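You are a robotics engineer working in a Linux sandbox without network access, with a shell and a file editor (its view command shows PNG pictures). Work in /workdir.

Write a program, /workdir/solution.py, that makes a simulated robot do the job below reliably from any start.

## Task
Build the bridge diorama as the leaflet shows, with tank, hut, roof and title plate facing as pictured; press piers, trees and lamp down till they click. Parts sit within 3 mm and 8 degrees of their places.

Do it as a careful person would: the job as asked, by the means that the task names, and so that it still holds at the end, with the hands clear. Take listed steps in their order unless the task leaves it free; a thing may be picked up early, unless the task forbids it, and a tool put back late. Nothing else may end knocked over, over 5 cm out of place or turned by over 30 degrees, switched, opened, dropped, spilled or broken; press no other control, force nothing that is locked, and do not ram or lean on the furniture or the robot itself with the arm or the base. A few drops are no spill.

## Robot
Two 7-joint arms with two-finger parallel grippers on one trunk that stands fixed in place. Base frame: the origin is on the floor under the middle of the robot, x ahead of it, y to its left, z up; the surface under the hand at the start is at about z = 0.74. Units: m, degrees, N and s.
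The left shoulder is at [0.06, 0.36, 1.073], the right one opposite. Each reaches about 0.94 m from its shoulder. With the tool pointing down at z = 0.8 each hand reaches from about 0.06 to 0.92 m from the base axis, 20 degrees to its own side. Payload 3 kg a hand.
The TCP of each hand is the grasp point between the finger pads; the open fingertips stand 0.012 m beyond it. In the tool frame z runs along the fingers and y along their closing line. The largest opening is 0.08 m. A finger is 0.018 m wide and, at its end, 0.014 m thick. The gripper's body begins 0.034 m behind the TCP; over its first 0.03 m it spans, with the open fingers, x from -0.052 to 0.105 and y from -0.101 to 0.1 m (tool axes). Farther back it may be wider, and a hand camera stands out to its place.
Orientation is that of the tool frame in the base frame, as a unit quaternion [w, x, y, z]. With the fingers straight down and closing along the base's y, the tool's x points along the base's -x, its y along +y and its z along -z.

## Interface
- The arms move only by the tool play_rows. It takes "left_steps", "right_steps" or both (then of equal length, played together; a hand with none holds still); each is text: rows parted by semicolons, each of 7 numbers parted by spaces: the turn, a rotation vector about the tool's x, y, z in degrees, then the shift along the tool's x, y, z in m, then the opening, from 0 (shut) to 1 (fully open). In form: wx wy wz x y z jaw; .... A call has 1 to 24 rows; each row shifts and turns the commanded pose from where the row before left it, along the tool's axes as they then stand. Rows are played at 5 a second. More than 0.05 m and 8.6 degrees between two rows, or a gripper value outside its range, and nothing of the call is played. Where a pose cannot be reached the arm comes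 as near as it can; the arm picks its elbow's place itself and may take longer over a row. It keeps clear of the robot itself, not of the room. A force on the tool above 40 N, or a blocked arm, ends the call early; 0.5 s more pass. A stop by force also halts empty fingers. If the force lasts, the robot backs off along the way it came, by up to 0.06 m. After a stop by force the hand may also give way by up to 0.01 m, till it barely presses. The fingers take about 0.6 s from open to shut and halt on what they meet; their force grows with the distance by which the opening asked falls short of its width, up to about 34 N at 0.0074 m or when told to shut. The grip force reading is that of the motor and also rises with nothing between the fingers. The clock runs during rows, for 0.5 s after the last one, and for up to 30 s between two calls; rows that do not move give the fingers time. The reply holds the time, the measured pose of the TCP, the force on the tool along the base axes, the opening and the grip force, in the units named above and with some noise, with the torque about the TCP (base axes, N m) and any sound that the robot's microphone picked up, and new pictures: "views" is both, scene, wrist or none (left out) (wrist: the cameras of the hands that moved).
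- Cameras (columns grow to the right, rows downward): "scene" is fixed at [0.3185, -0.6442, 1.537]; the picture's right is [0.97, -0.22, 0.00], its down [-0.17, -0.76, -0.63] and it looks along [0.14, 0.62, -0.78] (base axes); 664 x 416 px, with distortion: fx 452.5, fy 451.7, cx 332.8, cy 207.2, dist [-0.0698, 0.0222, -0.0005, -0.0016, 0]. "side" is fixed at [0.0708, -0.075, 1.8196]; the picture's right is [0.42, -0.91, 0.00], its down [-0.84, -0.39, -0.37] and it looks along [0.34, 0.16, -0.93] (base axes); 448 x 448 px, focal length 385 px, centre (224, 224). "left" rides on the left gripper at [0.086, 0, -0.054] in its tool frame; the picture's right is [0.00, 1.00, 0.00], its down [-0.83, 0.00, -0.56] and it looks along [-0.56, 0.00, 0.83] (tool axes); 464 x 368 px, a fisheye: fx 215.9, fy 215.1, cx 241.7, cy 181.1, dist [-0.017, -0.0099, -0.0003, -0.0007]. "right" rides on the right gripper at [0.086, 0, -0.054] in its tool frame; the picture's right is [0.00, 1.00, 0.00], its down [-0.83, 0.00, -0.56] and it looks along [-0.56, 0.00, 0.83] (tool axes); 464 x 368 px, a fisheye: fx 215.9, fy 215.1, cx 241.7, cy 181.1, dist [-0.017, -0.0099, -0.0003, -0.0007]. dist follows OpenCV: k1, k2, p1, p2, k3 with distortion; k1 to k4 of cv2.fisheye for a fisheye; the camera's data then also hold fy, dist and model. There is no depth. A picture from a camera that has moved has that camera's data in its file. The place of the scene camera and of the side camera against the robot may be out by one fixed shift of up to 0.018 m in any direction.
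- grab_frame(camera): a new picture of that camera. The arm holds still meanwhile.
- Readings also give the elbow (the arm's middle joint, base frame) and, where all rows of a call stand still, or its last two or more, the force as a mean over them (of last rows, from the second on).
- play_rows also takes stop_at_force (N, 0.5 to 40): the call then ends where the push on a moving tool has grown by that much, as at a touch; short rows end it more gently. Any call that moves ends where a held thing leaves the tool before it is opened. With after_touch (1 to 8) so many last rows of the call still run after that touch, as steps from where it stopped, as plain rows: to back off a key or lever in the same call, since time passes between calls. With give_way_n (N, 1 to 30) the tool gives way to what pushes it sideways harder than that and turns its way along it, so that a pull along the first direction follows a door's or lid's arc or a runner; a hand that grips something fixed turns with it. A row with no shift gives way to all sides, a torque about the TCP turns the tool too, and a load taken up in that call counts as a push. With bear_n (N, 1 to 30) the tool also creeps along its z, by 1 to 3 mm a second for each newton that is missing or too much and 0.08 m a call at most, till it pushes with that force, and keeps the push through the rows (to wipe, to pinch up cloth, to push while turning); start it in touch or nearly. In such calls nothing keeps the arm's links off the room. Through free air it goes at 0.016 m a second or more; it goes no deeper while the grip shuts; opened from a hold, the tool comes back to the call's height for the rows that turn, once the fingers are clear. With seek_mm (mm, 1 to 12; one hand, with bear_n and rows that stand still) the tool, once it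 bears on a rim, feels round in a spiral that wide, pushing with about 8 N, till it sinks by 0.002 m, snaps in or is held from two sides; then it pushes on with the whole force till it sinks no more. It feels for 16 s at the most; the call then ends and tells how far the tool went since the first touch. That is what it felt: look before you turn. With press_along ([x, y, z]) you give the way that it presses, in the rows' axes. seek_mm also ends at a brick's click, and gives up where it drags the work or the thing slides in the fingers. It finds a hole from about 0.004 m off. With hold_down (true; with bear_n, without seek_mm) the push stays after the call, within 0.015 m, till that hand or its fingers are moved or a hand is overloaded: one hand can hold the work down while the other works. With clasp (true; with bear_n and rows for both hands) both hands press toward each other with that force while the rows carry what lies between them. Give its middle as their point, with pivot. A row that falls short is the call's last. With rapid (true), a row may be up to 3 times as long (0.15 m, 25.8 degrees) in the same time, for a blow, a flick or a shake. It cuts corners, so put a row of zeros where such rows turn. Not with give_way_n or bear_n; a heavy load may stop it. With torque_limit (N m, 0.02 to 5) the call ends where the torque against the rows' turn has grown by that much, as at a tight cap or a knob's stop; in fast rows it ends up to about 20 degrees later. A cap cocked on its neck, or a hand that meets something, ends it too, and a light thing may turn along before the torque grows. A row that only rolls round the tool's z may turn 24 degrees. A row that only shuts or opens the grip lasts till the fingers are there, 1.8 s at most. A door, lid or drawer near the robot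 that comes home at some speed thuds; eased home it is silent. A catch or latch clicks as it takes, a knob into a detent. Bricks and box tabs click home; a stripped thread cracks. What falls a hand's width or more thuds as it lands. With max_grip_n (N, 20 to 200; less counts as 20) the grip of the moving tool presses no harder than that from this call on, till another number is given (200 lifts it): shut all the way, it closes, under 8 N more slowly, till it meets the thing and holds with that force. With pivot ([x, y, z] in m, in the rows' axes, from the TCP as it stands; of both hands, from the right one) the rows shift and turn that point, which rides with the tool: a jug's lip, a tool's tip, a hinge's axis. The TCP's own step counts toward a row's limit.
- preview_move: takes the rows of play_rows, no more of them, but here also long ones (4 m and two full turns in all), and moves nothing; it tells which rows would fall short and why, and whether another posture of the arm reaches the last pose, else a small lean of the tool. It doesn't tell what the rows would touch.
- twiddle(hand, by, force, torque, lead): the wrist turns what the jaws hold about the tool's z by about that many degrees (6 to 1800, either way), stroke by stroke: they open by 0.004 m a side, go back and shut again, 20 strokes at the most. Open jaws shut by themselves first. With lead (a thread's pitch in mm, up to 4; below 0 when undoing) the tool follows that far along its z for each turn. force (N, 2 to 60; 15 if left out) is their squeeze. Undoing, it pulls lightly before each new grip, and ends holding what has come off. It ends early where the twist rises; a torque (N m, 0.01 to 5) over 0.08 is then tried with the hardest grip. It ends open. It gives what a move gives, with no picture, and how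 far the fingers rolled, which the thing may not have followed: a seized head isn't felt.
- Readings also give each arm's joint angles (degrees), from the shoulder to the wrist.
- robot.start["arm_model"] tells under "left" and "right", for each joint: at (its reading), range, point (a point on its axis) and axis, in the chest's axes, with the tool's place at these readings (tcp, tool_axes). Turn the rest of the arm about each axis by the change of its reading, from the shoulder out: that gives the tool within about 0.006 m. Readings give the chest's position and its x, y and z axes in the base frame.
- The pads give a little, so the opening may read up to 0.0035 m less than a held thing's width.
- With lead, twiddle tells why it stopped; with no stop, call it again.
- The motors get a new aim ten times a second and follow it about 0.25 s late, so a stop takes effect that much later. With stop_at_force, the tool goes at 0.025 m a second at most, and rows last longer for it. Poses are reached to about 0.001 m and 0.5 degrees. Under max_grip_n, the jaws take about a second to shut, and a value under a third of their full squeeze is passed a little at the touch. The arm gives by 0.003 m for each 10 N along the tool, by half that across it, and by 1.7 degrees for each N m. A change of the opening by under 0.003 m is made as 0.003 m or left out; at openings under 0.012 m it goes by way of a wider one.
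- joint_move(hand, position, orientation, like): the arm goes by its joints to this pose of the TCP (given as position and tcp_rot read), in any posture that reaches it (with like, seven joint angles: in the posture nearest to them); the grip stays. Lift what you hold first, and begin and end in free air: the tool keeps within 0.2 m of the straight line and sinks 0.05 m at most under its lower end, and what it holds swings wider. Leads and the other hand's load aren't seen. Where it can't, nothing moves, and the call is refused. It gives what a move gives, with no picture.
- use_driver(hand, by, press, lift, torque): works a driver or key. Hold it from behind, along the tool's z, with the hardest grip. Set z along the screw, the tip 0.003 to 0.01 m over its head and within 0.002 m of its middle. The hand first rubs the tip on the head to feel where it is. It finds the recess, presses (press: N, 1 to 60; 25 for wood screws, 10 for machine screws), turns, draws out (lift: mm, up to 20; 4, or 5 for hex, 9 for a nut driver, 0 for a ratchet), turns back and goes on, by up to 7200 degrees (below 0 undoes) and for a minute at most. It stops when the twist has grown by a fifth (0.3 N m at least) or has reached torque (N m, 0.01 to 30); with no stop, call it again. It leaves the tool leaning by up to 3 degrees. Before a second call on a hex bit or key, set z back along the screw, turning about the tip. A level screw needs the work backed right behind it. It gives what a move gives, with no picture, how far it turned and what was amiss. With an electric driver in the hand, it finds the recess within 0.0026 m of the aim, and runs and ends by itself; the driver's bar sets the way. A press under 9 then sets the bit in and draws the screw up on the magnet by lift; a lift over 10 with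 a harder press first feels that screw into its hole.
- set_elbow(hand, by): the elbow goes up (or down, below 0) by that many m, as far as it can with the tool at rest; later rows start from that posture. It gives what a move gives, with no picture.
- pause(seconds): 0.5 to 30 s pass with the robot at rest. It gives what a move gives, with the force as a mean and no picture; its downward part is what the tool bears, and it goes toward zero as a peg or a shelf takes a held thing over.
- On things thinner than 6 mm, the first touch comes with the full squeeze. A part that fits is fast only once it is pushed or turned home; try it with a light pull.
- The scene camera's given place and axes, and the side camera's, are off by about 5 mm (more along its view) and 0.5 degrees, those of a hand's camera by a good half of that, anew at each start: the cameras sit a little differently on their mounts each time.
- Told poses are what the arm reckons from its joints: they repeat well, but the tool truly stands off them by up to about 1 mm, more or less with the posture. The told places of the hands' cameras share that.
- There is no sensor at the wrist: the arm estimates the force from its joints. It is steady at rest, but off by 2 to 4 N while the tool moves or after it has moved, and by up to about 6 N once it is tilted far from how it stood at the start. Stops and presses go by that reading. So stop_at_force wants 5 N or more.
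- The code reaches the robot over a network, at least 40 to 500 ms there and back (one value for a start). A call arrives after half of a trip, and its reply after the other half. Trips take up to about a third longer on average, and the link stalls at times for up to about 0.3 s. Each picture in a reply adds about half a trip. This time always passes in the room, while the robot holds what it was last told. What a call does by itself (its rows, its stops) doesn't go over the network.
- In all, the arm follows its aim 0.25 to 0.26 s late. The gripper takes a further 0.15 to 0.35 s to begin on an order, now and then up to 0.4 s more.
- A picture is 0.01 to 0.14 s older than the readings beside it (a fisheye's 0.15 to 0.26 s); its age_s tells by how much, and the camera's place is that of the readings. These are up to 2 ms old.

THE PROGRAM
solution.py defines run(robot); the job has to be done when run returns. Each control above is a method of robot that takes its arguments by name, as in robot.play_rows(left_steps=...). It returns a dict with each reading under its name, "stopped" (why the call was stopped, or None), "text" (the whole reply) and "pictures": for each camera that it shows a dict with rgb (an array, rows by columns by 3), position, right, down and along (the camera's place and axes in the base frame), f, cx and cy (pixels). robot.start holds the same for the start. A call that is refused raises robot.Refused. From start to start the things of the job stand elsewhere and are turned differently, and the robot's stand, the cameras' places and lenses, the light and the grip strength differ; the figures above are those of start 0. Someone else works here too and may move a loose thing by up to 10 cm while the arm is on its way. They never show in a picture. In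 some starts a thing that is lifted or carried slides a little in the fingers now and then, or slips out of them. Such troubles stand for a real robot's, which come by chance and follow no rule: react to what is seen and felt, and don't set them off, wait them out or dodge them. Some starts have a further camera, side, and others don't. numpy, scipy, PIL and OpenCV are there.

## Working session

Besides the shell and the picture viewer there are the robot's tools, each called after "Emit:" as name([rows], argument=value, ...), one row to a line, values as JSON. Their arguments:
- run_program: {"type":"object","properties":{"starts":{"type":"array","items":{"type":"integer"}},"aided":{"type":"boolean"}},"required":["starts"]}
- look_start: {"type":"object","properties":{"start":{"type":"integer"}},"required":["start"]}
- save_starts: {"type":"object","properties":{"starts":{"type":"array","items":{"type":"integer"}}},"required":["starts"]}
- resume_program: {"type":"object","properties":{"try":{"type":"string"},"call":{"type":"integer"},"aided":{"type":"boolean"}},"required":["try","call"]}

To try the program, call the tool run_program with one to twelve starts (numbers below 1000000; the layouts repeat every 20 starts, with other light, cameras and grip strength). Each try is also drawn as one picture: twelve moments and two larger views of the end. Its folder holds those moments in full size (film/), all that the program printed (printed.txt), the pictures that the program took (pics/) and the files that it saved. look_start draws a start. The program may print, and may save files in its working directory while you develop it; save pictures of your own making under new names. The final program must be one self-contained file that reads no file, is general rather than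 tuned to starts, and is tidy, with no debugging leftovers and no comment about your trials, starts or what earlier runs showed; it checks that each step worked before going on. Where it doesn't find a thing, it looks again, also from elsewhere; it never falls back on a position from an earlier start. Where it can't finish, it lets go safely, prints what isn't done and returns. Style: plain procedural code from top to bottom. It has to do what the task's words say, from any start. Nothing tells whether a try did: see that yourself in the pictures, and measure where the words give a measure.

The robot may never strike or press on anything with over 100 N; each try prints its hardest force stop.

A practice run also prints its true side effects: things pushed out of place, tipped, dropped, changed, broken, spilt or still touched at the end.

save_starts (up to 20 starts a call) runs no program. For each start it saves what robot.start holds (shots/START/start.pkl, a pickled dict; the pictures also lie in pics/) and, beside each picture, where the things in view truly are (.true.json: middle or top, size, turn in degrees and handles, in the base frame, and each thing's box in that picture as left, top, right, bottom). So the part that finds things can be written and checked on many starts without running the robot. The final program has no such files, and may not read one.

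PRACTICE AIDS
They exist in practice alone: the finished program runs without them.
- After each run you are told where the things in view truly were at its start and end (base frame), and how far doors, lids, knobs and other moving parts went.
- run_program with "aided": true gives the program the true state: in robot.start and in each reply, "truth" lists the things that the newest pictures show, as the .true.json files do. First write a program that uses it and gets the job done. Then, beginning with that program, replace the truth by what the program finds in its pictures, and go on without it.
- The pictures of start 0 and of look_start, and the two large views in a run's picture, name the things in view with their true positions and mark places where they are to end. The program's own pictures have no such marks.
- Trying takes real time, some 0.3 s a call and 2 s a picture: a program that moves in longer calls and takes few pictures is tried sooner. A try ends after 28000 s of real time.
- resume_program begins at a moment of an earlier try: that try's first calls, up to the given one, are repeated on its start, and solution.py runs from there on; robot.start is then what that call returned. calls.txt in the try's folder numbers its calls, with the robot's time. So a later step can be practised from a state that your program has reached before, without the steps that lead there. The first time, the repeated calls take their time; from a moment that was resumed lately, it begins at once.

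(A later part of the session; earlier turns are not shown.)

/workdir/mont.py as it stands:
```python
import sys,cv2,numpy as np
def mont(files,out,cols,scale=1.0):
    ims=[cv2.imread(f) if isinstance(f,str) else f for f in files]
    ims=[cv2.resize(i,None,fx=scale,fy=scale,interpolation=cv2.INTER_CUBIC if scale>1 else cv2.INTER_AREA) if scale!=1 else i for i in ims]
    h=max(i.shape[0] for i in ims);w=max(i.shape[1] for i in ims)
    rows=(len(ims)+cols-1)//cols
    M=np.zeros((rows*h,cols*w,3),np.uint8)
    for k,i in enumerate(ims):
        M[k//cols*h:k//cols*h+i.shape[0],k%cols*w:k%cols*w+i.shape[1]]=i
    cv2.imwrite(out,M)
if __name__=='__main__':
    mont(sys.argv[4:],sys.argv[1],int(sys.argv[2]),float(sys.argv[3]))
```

View /workdir/tmp/a.png

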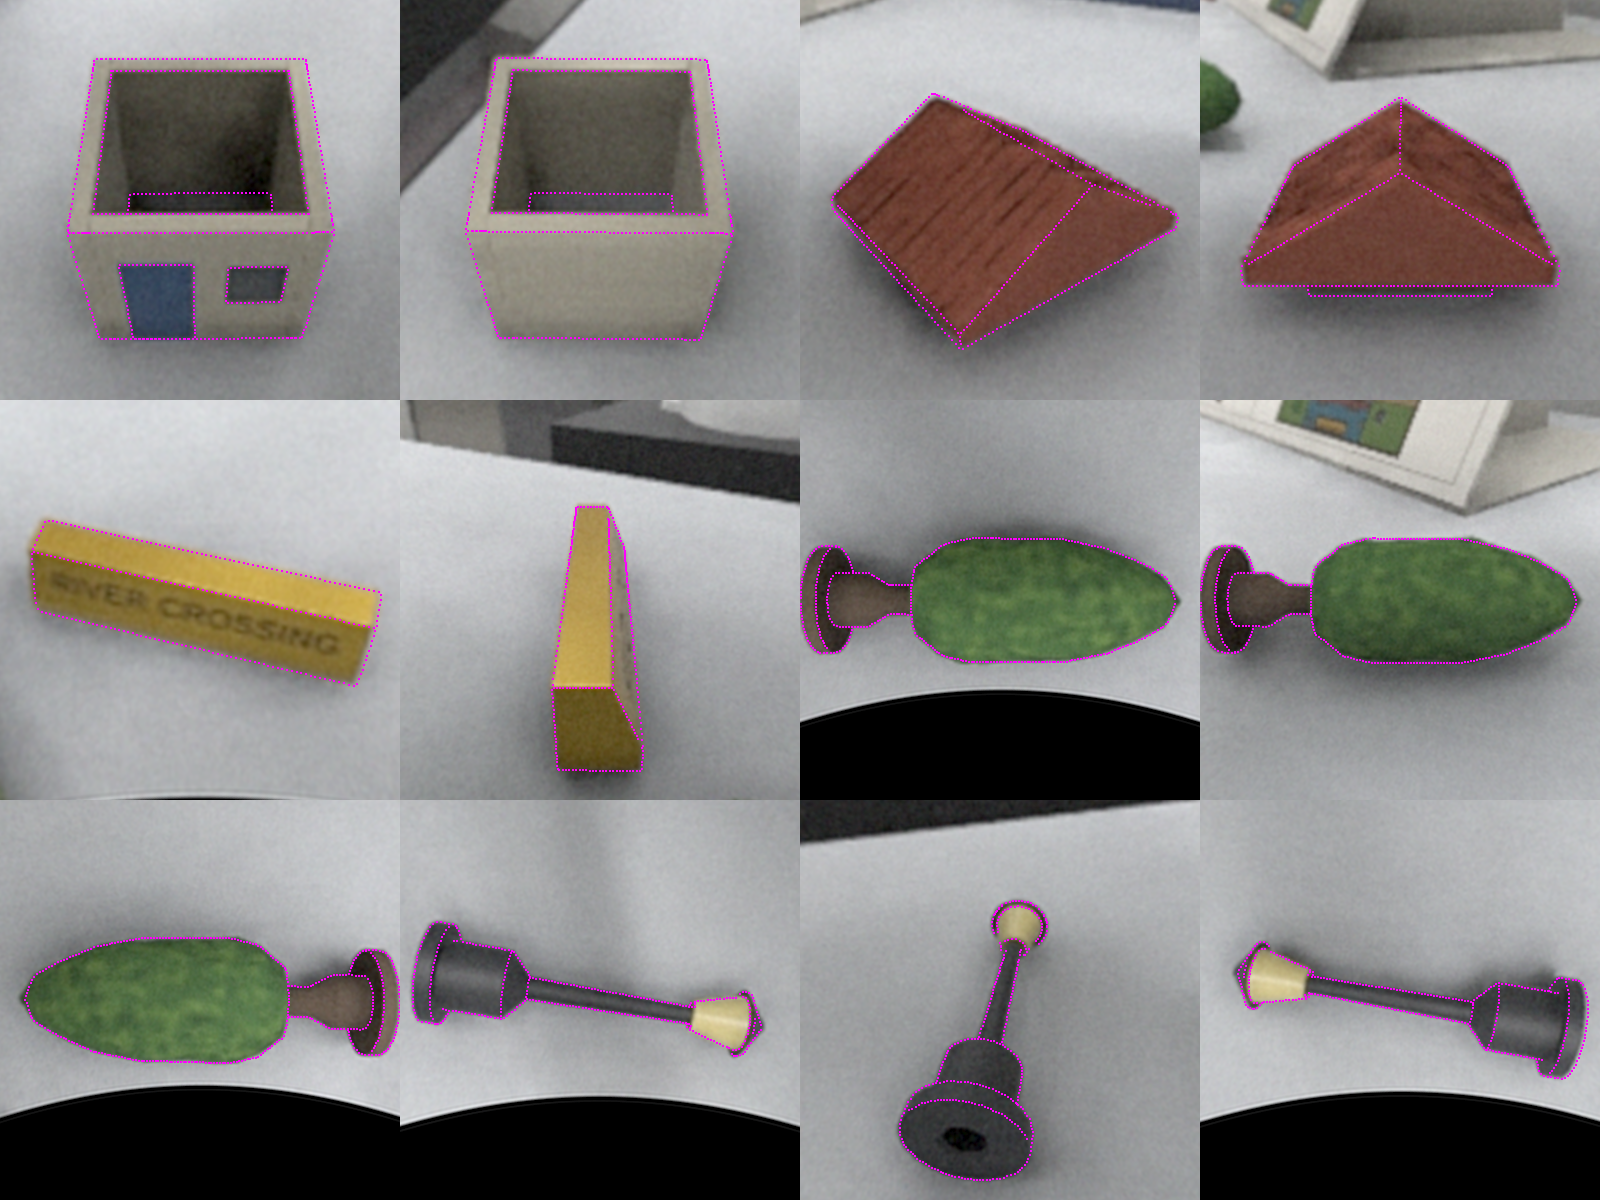

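```bash
cd /workdir && ls -la . dev tmp runs shots/0 shots/0/pics
```

```text
.:
total 56
drwxr-xr-x  8 agent agent 4096 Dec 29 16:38 .
drwxr-xr-x 22 root  root  4096 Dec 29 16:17 ..
drwxr-xr-x  2 agent agent 4096 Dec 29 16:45 dev
-rw-r--r--  1 agent agent  635 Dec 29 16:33 mont.py
drwxr-xr-x  2 agent agent 4096 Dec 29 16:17 pics
drwxr-xr-x  6 agent agent 4096 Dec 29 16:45 runs
drwxr-xr-x 22 agent agent 4096 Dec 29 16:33 shots
-rw-r--r--  1 agent agent 9063 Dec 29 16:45 solution.py
drwxr-xr-x  3 agent agent 4096 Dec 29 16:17 start0
drwxr-xr-x  2 agent agent 4096 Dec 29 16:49 tmp
-rw-r--r--  1 agent agent  621 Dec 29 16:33 tools_truth.py

dev:
total 44
drwxr-xr-x 2 agent agent 4096 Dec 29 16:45 .
drwxr-xr-x 8 agent agent 4096 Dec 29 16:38 ..
-rw-r--r-- 1 agent agent  795 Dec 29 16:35 ex1.py
-rw-r--r-- 1 agent agent 3291 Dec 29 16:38 ex2.py
-rw-r--r-- 1 agent agent 1910 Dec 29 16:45 ex3.py
-rw-r--r-- 1 agent agent 1462 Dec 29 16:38 kin0.py
-rw-r--r-- 1 agent agent 3221 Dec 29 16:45 kin1.py
-rw-r--r-- 1 agent agent 2123 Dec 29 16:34 lib0.py
-rw-r--r-- 1 agent agent 6964 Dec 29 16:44 meas.py
-rw-r--r-- 1 agent agent 1809 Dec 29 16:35 mot0.py

runs:
total 24
drwxr-xr-x 6 agent agent 4096 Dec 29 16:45 .
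drwxr-xr-x 8 agent agent 4096 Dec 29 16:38 ..
drwxr-xr-x 3 agent agent 4096 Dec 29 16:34 002_start1
drwxr-xr-x 4 agent agent 4096 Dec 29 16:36 003_start0
drwxr-xr-x 4 agent agent 4096 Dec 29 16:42 004_start0
drwxr-xr-x 4 agent agent 4096 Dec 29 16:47 005_start0

shots/0:
total 2416
drwxr-xr-x  3 agent agent    4096 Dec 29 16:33 .
drwxr-xr-x 22 agent agent    4096 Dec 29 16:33 ..
drwxr-xr-x  2 agent agent    4096 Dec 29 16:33 pics
-rw-r--r--  1 agent agent 2460637 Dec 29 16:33 start.pkl

shots/0/pics:
total 1248
drwxr-xr-x 2 agent agent   4096 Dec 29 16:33 .
drwxr-xr-x 3 agent agent   4096 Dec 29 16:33 ..
-rw-r--r-- 1 agent agent    275 Jan  1  1970 000_left.json
-rw-r--r-- 1 agent agent 231231 Jan  1  1970 000_left.png
-rw-r--r-- 1 agent agent   2742 Jan  1  1970 000_left.true.json
-rw-r--r-- 1 agent agent    273 Jan  1  1970 000_right.json
-rw-r--r-- 1 agent agent 270692 Jan  1  1970 000_right.png
-rw-r--r-- 1 agent agent   2732 Jan  1  1970 000_right.true.json
-rw-r--r-- 1 agent agent    278 Jan  1  1970 000_scene.json
-rw-r--r-- 1 agent agent 445356 Jan  1  1970 000_scene.png
-rw-r--r-- 1 agent agent   2762 Jan  1  1970 000_scene.true.json
-rw-r--r-- 1 agent agent    198 Jan  1  1970 000_side.json
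-rw-r--r-- 1 agent agent 279921 Jan  1  1970 000_side.png
-rw-r--r-- 1 agent agent   2739 Jan  1  1970 000_side.true.json

tmp:
total 9968
drwxr-xr-x 2 agent agent    4096 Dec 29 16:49 .
drwxr-xr-x 8 agent agent    4096 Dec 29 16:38 ..
-rw-r--r-- 1 agent agent 1912392 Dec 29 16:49 a.png
-rw-r--r-- 1 agent agent 2303378 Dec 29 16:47 b.png
-rw-r--r-- 1 agent agent    1048 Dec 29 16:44 base0.pkl
-rw-r--r-- 1 agent agent    1082 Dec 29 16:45 base1.pkl
-rw-r--r-- 1 agent agent 2587939 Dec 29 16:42 c.png
-rw-r--r-- 1 agent agent     204 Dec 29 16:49 calR.pkl
-rw-r--r-- 1 agent agent 3339478 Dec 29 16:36 d.png
-rw-r--r-- 1 agent agent     979 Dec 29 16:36 leaf.py
-rw-r--r-- 1 agent agent    1800 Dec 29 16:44 mbase.py
-rw-r--r-- 1 agent agent    1601 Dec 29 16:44 mbase2.py
-rw-r--r-- 1 agent agent    1413 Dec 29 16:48 mcal.py
-rw-r--r-- 1 agent agent    1359 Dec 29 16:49 mcal2.py
-rw-r--r-- 1 agent agent    2178 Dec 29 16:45 mparts.py
-rw-r--r-- 1 agent agent    3515 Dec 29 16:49 mparts2.py
-rw-r--r-- 1 agent agent    1617 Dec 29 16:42 v.py
-rw-r--r-- 1 agent agent     663 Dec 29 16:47 v2.py
```

```bash
cd /workdir && cat dev/lib0.py dev/mot0.py dev/kin1.py && cat dev/meas.py
```

```text
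import math, pickle, json
import numpy as np, cv2
from scipy.spatial.transform import Rotation as Rot

def unit(v):
    v=np.asarray(v,float); return v/np.linalg.norm(v)
def rot(axis,deg):
    return Rot.from_rotvec(unit(axis)*math.radians(deg)).as_matrix()
def rz(d): return rot([0,0,1],d)
def ry(d): return rot([0,1,0],d)
def rx(d): return rot([1,0,0],d)
DOWN=np.diag([-1.,1.,-1.])
def quat_R(q): return Rot.from_quat([q[1],q[2],q[3],q[0]]).as_matrix()
def R_quat(R):
    q=Rot.from_matrix(R).as_quat(); return [float(q[3]),float(q[0]),float(q[1]),float(q[2])]
def cam_R(c):
    M=np.array([c['right'],c['down'],c['along']],float).T
    u,_,v=np.linalg.svd(M); return u@v
def project(c,P):
    Q=(np.asarray(P,float)-np.asarray(c['position']))@cam_R(c)
    x,y,z=Q[...,0],Q[...,1],Q[...,2]
    m=c.get('model')
    if m=='fisheye':
        r=np.hypot(x,y)+1e-12; t=np.arctan2(r,z); k=c['dist']; t2=t*t
        s=t*(1+t2*(k[0]+t2*(k[1]+t2*(k[2]+t2*k[3]))))/r
        u,v=x*s,y*s
    else:
        u,v=x/z,y/z
        if m=='radial':
            k=c['dist']; r2=u*u+v*v; g=1+r2*(k[0]+r2*(k[1]+r2*k[4]))
            u,v=u*g+2*k[2]*u*v+k[3]*(r2+2*u*u), v*g+k[2]*(r2+2*v*v)+2*k[3]*u*v
    return np.stack([u*c['f']+c['cx'],v*c.get('fy',c['f'])+c['cy']],-1)
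def rays(c,uv):
    uv=np.asarray(uv,float)
    u=(uv[...,0]-c['cx'])/c['f']; v=(uv[...,1]-c['cy'])/c.get('fy',c['f'])
    m=c.get('model')
    if m=='fisheye':
        d=np.hypot(u,v)+1e-12; t=d.copy(); k=c['dist']
        for _ in range(8):
            t2=t*t; t=d/(1+t2*(k[0]+t2*(k[1]+t2*(k[2]+t2*k[3]))))
        Q=np.stack([u/d*np.sin(t),v/d*np.sin(t),np.cos(t)],-1)
    else:
        x,y=u.copy(),v.copy()
        if m=='radial':
            k=c['dist']
            for _ in range(8):
                r2=x*x+y*y; g=1+r2*(k[0]+r2*(k[1]+r2*k[4]))
                x,y=(u-2*k[2]*x*y-k[3]*(r2+2*x*x))/g,(v-k[2]*(r2+2*y*y)-2*k[3]*x*y)/g
        Q=np.stack([x,y,np.ones_like(x)],-1); Q/=np.linalg.norm(Q,axis=-1,keepdims=True)
    return Q@cam_R(c).T
def on_plane(c,uv,z):
    d=rays(c,uv); p=np.asarray(c['position'],float)
    return p+d*((z-p[2])/d[...,2])[...,None]
class S: pass
S.last=None; S.cmd={}; S.jaw={'left':1.0,'right':1.0}; S.shots=[]
def pose(h): return np.array(S.last[h+'_position']),quat_R(S.last[h+'_tcp_rot'])
def init(robot):
    S.robot=robot; S.last=robot.start
    for h in('left','right'):
        S.cmd[h]=pose(h)
        S.jaw[h]=1.0 if robot.start[h+'_finger_gap']>0.07 else 0.0
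def rows_to(p0,R0,p1,R1,jaw,step=0.045,turn=8.0,nmin=1):
    w=Rot.from_matrix(R0.T@R1).as_rotvec()
    n=max(nmin,math.ceil(np.linalg.norm(p1-p0)/step),math.ceil(math.degrees(np.linalg.norm(w))/turn))
    out=[];R=R0
    for i in range(n):
        t=R.T@(p1-p0)/n
        out.append(list(np.degrees(w/n))+list(t)+[jaw]); R=R@Rot.from_rotvec(w/n).as_matrix()
    return out
def fmt(rows): return ';'.join(' '.join('%.6f'%v for v in r) for r in rows)
def play(h,rows,**kw):
    for i in range(0,len(rows),24):
        S.last=S.robot.play_rows(**{h+'_steps':fmt(rows[i:i+24])},**kw)
        if S.last['stopped']: print('STOPPED',S.last['stopped']); break
    return S.last
def goto(h,p,R,jaw=None,step=0.045,nmin=1,**kw):
    p=np.asarray(p,float)
    if jaw is not None: S.jaw[h]=jaw
    p0,R0=pose(h)
    r=play(h,rows_to(p0,R0,p,R,S.jaw[h],step=step,nmin=nmin),**kw)
    p1,R1=pose(h)
    print('goto',h,np.round(p,4),'err mm',np.round((p1-p)*1000,1),'deg',np.round(np.degrees(Rot.from_matrix(R.T@R1).as_rotvec()),2),'t',r['time'],'F',r[h+'_contact_force'],'gap',r[h+'_finger_gap'],r[h+'_joint angles'])
    return r
CAMP=np.array([0.086,0,-0.054])
def snap(h,tag):
    r=S.robot.grab_frame(camera=h)
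    c=r['pictures'][h]
    S.shots.append(dict(tag=tag,hand=h,cam=c,read={k:v for k,v in r.items() if k not in('pictures',)},last={k:v for k,v in S.last.items() if k not in('pictures','arm_model')}))
    return c
def dump(): pickle.dump(S.shots,open('shots.pkl','wb'))
ARM={}
def load_arms(start):
    for h in('left','right'):
        m=start['arm_model'][h]; o=np.array(start['chest position'])
        u,_,v=np.linalg.svd(np.array(m['tool_axes']).T)
        ARM[h]=dict(at=np.radians(m['at']),lim=np.radians(m['range']),pt=np.array(m['point'])+o,ax=np.array([unit(a) for a in m['axis']]),tcp=np.array(m['tcp'])+o,R=u@v)
def fk(h,q):
    A=ARM[h]; n=len(q); R=np.tile(np.eye(3),(n,1,1)); t=np.zeros((n,3)); pts=np.zeros((n,7,3)); axs=np.zeros((n,7,3))
    for i in range(7):
        pts[:,i]=R@A['pt'][i]+t; axs[:,i]=R@A['ax'][i]
        K=np.cross(np.eye(3),A['ax'][i]); a=(q[:,i]-A['at'][i])[:,None,None]
        R=R@(np.eye(3)+np.sin(a)*K+(1-np.cos(a))*(K@K)); t=pts[:,i]-R@A['pt'][i]
    return R@A['tcp']+t,R@A['R'],pts,axs
QW=np.array([0.3,0.1,1.0,0.0,0.5,0.0,0.0])
def qcost(h,q):
    lim=ARM[h]['lim']; lo=np.maximum(0,lim[:,0]+0.4-q); hi=np.maximum(0,q-lim[:,1]+0.4)
    return (QW*q*q+20*(lo*lo+hi*hi)).sum(-1), 2*QW*q+40*(hi-lo)
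def ik(h,p,R,q,iters=60,ease=0.08):
    q=np.array(q,float); lim=ARM[h]['lim']
    for k in range(iters):
        p0,R0,pts,axs=fk(h,q)
        e=np.c_[p-p0,0.3*Rot.from_matrix(R@R0.transpose(0,2,1)).as_rotvec()]
        Jt=np.concatenate([np.cross(axs,p0[:,None]-pts),0.3*axs],2); J=Jt.transpose(0,2,1)
        z=np.clip(-ease*qcost(h,q)[1],-0.1,0.1)*(k<iters-6)
        d=z+(Jt@np.linalg.solve(J@Jt+2e-4*np.eye(6),e[...,None]-J@z[...,None]))[...,0]
        d*=np.minimum(1,0.4/np.maximum(1e-9,np.abs(d).max(1)))[:,None]
        q=np.clip(q+d,lim[:,0]+0.06,lim[:,1]-0.06)
    return q,np.linalg.norm(e,axis=1)<1e-3
def best_q(h,p,R):
    sgn=1 if h=='right' else -1
    az=math.atan2(p[1]+sgn*0.36,p[0]-0.06)*sgn
    seeds=np.array([[az,0.3,0,2.2,a,0.7,b] for a in(-1,0,1) for b in(-3,-1.5,0,1.5)])
    q,ok=ik(h,np.tile(p,(len(seeds),1)),np.tile(R,(len(seeds),1,1)),seeds)
    c=np.where(ok,qcost(h,q)[0],1e9); i=c.argmin()
    return (q[i],c[i]) if ok[i] else (None,1e9)
def tool(yaw,pitch=0): return rz(yaw)@ry(-pitch)@DOWN
def jmove(h,p,R):
    p=np.array(p,float); q,c=best_q(h,p,R)
    if q is None: print('no ik',p); return False
    t0=S.last['time']; q0=np.array(S.last[h+'_joint angles'])
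    try: S.last=S.robot.joint_move(hand=h,position=[float(v) for v in p],orientation=R_quat(R),like=[float(v) for v in np.degrees(q)])
    except S.robot.Refused as e: print('refused',e); return False
    p1,R1=pose(h)
    print('jm',h,np.round(p,3),'c %.1f dq %.0f dt %.1f'%(c,np.abs(np.degrees(q)-q0).max(),S.last['time']-t0),'err',np.round((p1-p)*1000,1),np.round(np.degrees(Rot.from_matrix(R.T@R1).as_rotvec()),1),np.round(np.degrees(q)).astype(int),np.round(S.last[h+'_joint angles']-np.degrees(q),1),S.last['stopped'])
    return True
def up(h,z):
    p,R=pose(h)
    if p[2]<z-0.01: play(h,rows_to(p,R,np.r_[p[:2],z],R,S.jaw[h]))
def mv(h,p,R,still=0,step=0.045,**kw):
    p0,R0=pose(h); return play(h,rows_to(p0,R0,np.array(p,float),R,S.jaw[h],step=step)+[[0]*6+[S.jaw[h]]]*still,**kw)
def view(h,tgt,yaw,pitch,dist,off,tag,zs=0.9):
    R=tool(yaw,pitch); a=math.radians(off)
    p=np.array(tgt)-R@np.array([-math.sin(a),0,math.cos(a)])*dist-R@CAMP
    up(h,zs)
    if jmove(h,np.r_[p[:2],max(zs,p[2])],R):
        mv(h,p,R,2); snap(h,tag)
# measuring tool: parametric models fitted to many views
import sys; sys.path.insert(0,'dev'); sys.path.insert(0,'.'); sys.path.insert(0,'tmp')
from lib0 import *
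from scipy.spatial import ConvexHull
from mont import mont
from v import pin,gam
def box(x0,x1,y0,y1,z0,z1): return [(x,y,z) for x in(x0,x1) for y in(y0,y1) for z in(z0,z1)]
def lathe(prof,x=0,y=0,n=20): return [(x+r*math.cos(a),y+r*math.sin(a),z) for r,z in prof for a in np.arange(n)*2*math.pi/n]
def build(solids):
    N=[];D=[];first=[];E=[];V=[];own=[]
    for k,pts in enumerate(solids):
        P=np.array(pts,float)/1000; h=ConvexHull(P); first.append(len(N)); ids=[]; loc=[]
        for e in h.equations:
            m=[i for i,f in enumerate(loc) if f[:3]@e[:3]>0.99999 and abs(f[3]-e[3])<1e-6]
            if not m: loc.append(e); m=[len(loc)-1]
            ids.append(m[0]+first[-1])
        N+=[f[:3] for f in loc]; D+=[f[3] for f in loc]; own+=[k]*len(loc)
        for i,s in enumerate(h.simplices):
            for j,nb in enumerate(h.neighbors[i]):
                if ids[i]<ids[nb]: a,b=np.delete(s,j); E.append((a+len(V),b+len(V),ids[i],ids[nb]))
        V+=list(P)
    return dict(N=np.array(N),D=np.array(D),first=np.array(first),E=np.array(E),V=np.array(V),own=np.array(own))
def verts(solids): return np.concatenate([np.array(s,float) for s in solids])/1000
def cast(m,o,d):
    den=d@m['N'].T; num=-(m['N']@o+m['D']); den=np.where(np.abs(den)<1e-9,1e-9,den); t=num/den
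    tin=np.where(den<0,t,-1e9); a=np.maximum.reduceat(tin,m['first'],axis=1); b=np.minimum.reduceat(np.where(den>0,t,1e9),m['first'],axis=1)
    a=np.where((a<b)&(a>0),a,9); s=a.argmin(1); th=a.min(1)
    f=np.where(m['own'][None]==s[:,None],tin,-1e9).argmax(1)
    return th,np.where(th<9,f,-1)
def T_(p,R): T=np.eye(4);T[:3,:3]=R;T[:3,3]=p;return T
def app(T,P): return P@T[:3,:3].T+T[:3,3]
def corr(c,x):
    R=cam_R(c); d=dict(c); d['position']=np.array(c['position'])+R@x[:3]/1000; R=R@Rot.from_rotvec(np.radians(x[3:6])).as_matrix()
    d['right'],d['down'],d['along']=R.T
    if len(x)>6: d['f']=c['f']*(1+x[6]/100); d['fy']=c['fy']*(1+x[6]/100)
    return d
def valid(uv,fingers=True):
    u,v=uv[:,0],uv[:,1]
    ok=(np.hypot(u-241.7,v-181.1)<222)&(v>4)&(u<459)&(v<305)
    if fingers: ok&=~((v>226)&((u<170)|(u>313)))
    return ok
def samples(m,T,c,col=None,fingers=True,step=2.5):
    o=T[:3,:3].T@(c['position']-T[:3,3]); E=m['E']; V=m['V']
    fr=m['N']@o+m['D']>0; f1,f2=fr[E[:,2]],fr[E[:,3]]
    sharp=(m['N'][E[:,2]]*m['N'][E[:,3]]).sum(1)<0.85
    E=E[(f1!=f2)|(f1&sharp)]
    L=np.linalg.norm(project(c,app(T,V[E[:,0]]))-project(c,app(T,V[E[:,1]])),axis=1)
    n=np.round(L/step).astype(int); e=np.repeat(np.arange(len(E)),n); t=(np.arange(len(e))-np.repeat(np.cumsum(n)-n,n)+.5)/n[e]
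    a,b=E[e,0],E[e,1]; P=V[a]+(V[b]-V[a])*t[:,None]
    uv=project(c,app(T,P)); tg=project(c,app(T,P+(V[b]-V[a])*1e-3))-uv; tg/=np.linalg.norm(tg,axis=1,keepdims=True); nr=np.c_[-tg[:,1],tg[:,0]]
    k=valid(uv,fingers); a,b,t,P,uv,nr=[x[k] for x in(a,b,t,P,uv,nr)]
    d=P-o; L=np.linalg.norm(d,axis=1); k=cast(m,o,d/L[:,None])[0]>L-3e-4
    h=[cast(m,o,rays(c,uv+s*nr)@T[:3,:3]) for s in(-0.3,0.3,-1.6,1.6)]
    Nn=np.vstack([m['N'],[0,0,0]]); own=np.r_[m['own'],-1]; cl=np.r_[col if col is not None else np.zeros(len(m['first'])),-1]
    diff=lambda p,q,j:((Nn[p[1]]*Nn[q[1]]).sum(1)<0.85)&(p[1]!=q[1])|(cl[own[p[1]]]!=cl[own[q[1]]])|(np.abs(p[0]-q[0])>j)
    k&=diff(h[0],h[1],0.003)&(cl[own[h[0][1]]]==cl[own[h[2][1]]])&(cl[own[h[1][1]]]==cl[own[h[3][1]]])
    return [x[k] for x in(a,b,t,uv,nr)]
def peaks(c,uv,nr,R):
    im=np.sqrt(c['rgb'].astype(np.float32)+4); d=np.arange(-R-2,R+2.01,0.25); tg=np.c_[nr[:,1],-nr[:,0]]; p=0
    for s in(-1.2,0,1.2):
        q=(uv[:,None]+nr[:,None]*d[None,:,None]+tg[:,None]*s).astype(np.float32); p=p+cv2.remap(im,q[...,0],q[...,1],cv2.INTER_CUBIC)/3
    from scipy.ndimage import gaussian_filter1d
    g=np.linalg.norm(gaussian_filter1d(p,2.5,axis=1,order=1),axis=2)*4
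    pk=np.zeros_like(g,bool); pk[:,1:-1]=(g[:,1:-1]>=g[:,2:])&(g[:,1:-1]>g[:,:-2]); pk&=np.abs(d)<=R
    s=np.where(pk,np.minimum(g,1.0)*np.exp(-.5*(d/(R*0.6))**2),0); i=np.clip(s.argmax(1),1,len(d)-2); r=np.arange(len(i))
    den=g[r,i-1]-2*g[r,i]+g[r,i+1]; off=d[i]+0.125*np.clip((g[r,i-1]-g[r,i+1])/np.minimum(den,-1e-6),-2,2)
    return off,np.where(s.max(1)>0,np.clip((g[r,i]-0.15)/0.4,0,1),0)
def fit(fn,par,free,cams,cal=None,free_cal=False,Rs=(6,5,4,3,3,2,2,2),col=None,pose=None,perview=0,fingers=True,quiet=False):
    """par has X,Y,Z (mm), yaw; perview: sigma mm of each picture's own shift"""
    cal=np.zeros(7) if cal is None else np.array(cal,float); pv=np.zeros((len(cams),3))
    pose=pose or (lambda p:T_(np.array([p['X'],p['Y'],p['Z']])/1000,rz(p['yaw'])))
    def cam(i,cal=None,pvi=None):
        c=corr(cams[i],cal); c['position']=c['position']+pvi/1000; return c
    for R in Rs:
        m=build(fn(par)); T=pose(par); W=app(T,m['V']); Ws=[]
        for k in free: q=dict(par); q[k]+=0.01; Ws.append(app(pose(q),verts(fn(q))))
        n=len(free)+7+3*len(cams); H=np.zeros((n,n)); g=np.zeros(n); st=[]
        for i in range(len(cams)):
            c=cam(i,cal,pv[i]); a,b,t,uv,nr=samples(m,T,c,col,fingers)
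            if len(a)<5: continue
            off,w=peaks(c,uv,nr,R); pt=lambda W:W[a]+(W[b]-W[a])*t[:,None]
            J=np.zeros((len(a),n)); dn=lambda c,W:((project(c,pt(W))-uv)*nr).sum(1)/0.01
            for j,Wk in enumerate(Ws): J[:,j]=dn(c,Wk)
            for j in range(7): J[:,len(free)+j]=dn(cam(i,cal+np.eye(7)[j]*0.01,pv[i]),W) if free_cal else 0
            for j in range(3): J[:,len(free)+7+3*i+j]=dn(cam(i,cal,pv[i]+np.eye(3)[j]*0.01),W)
            w=w/(1+(off/(R*0.3))**2); H+=J.T@(J*w[:,None]); g+=J.T@(w*off); st.append(np.median(np.abs(off[w>0.1])))
        pr=np.r_[np.ones(len(free))*0.3,np.ones(6)*0.3,1e9 if free_cal!=2 else 1,np.ones(3*len(cams))*(10/perview**2 if perview else 1e9)]
        g[len(free)+7:]-=pr[len(free)+7:]*pv.ravel()
        x=np.linalg.solve(H+np.diag(pr),g)
        for j,k in enumerate(free): par[k]+=x[j]
        cal+=x[len(free):len(free)+7]; pv+=x[len(free)+7:].reshape(-1,3)
    if not quiet: print({k:round(float(par[k]),2) for k in free},'\ncal',np.round(cal,2),'res',np.round(st,2)); 
    if perview and not quiet: print('pv',np.round(pv,1).tolist())
    return par,cal,[cam(i,cal,pv[i]) for i in range(len(cams))],build(fn(par)),pose(par)
def overlay(c,m,T,tgt,half,col=None,n=500,fingers=True):
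    im=pin(c,tgt,half,n); a,b,t,uv,nr=samples(m,T,c,col,fingers,step=1.5); P=app(T,m['V'][a]+(m['V'][b]-m['V'][a])*t[:,None])
    p=np.array(c['position']); d=np.array(tgt)-p; L=np.linalg.norm(d); d/=L
    r=np.cross(d,[0,0,1.]) if abs(d[2])<0.97 else -np.array(c['right'])+d*(d@np.array(c['right'])); r=unit(r); u=np.cross(d,r)
    Q=P-p; xy=np.c_[Q@r,Q@u]/(Q@d)[:,None]*L/half*n/2+n/2-.5
    for x,y in np.round(xy).astype(int):
        if 0<=x<n and 0<=y<n: im[y:y+2,x:x+2]=(255,0,255)
    return im
```

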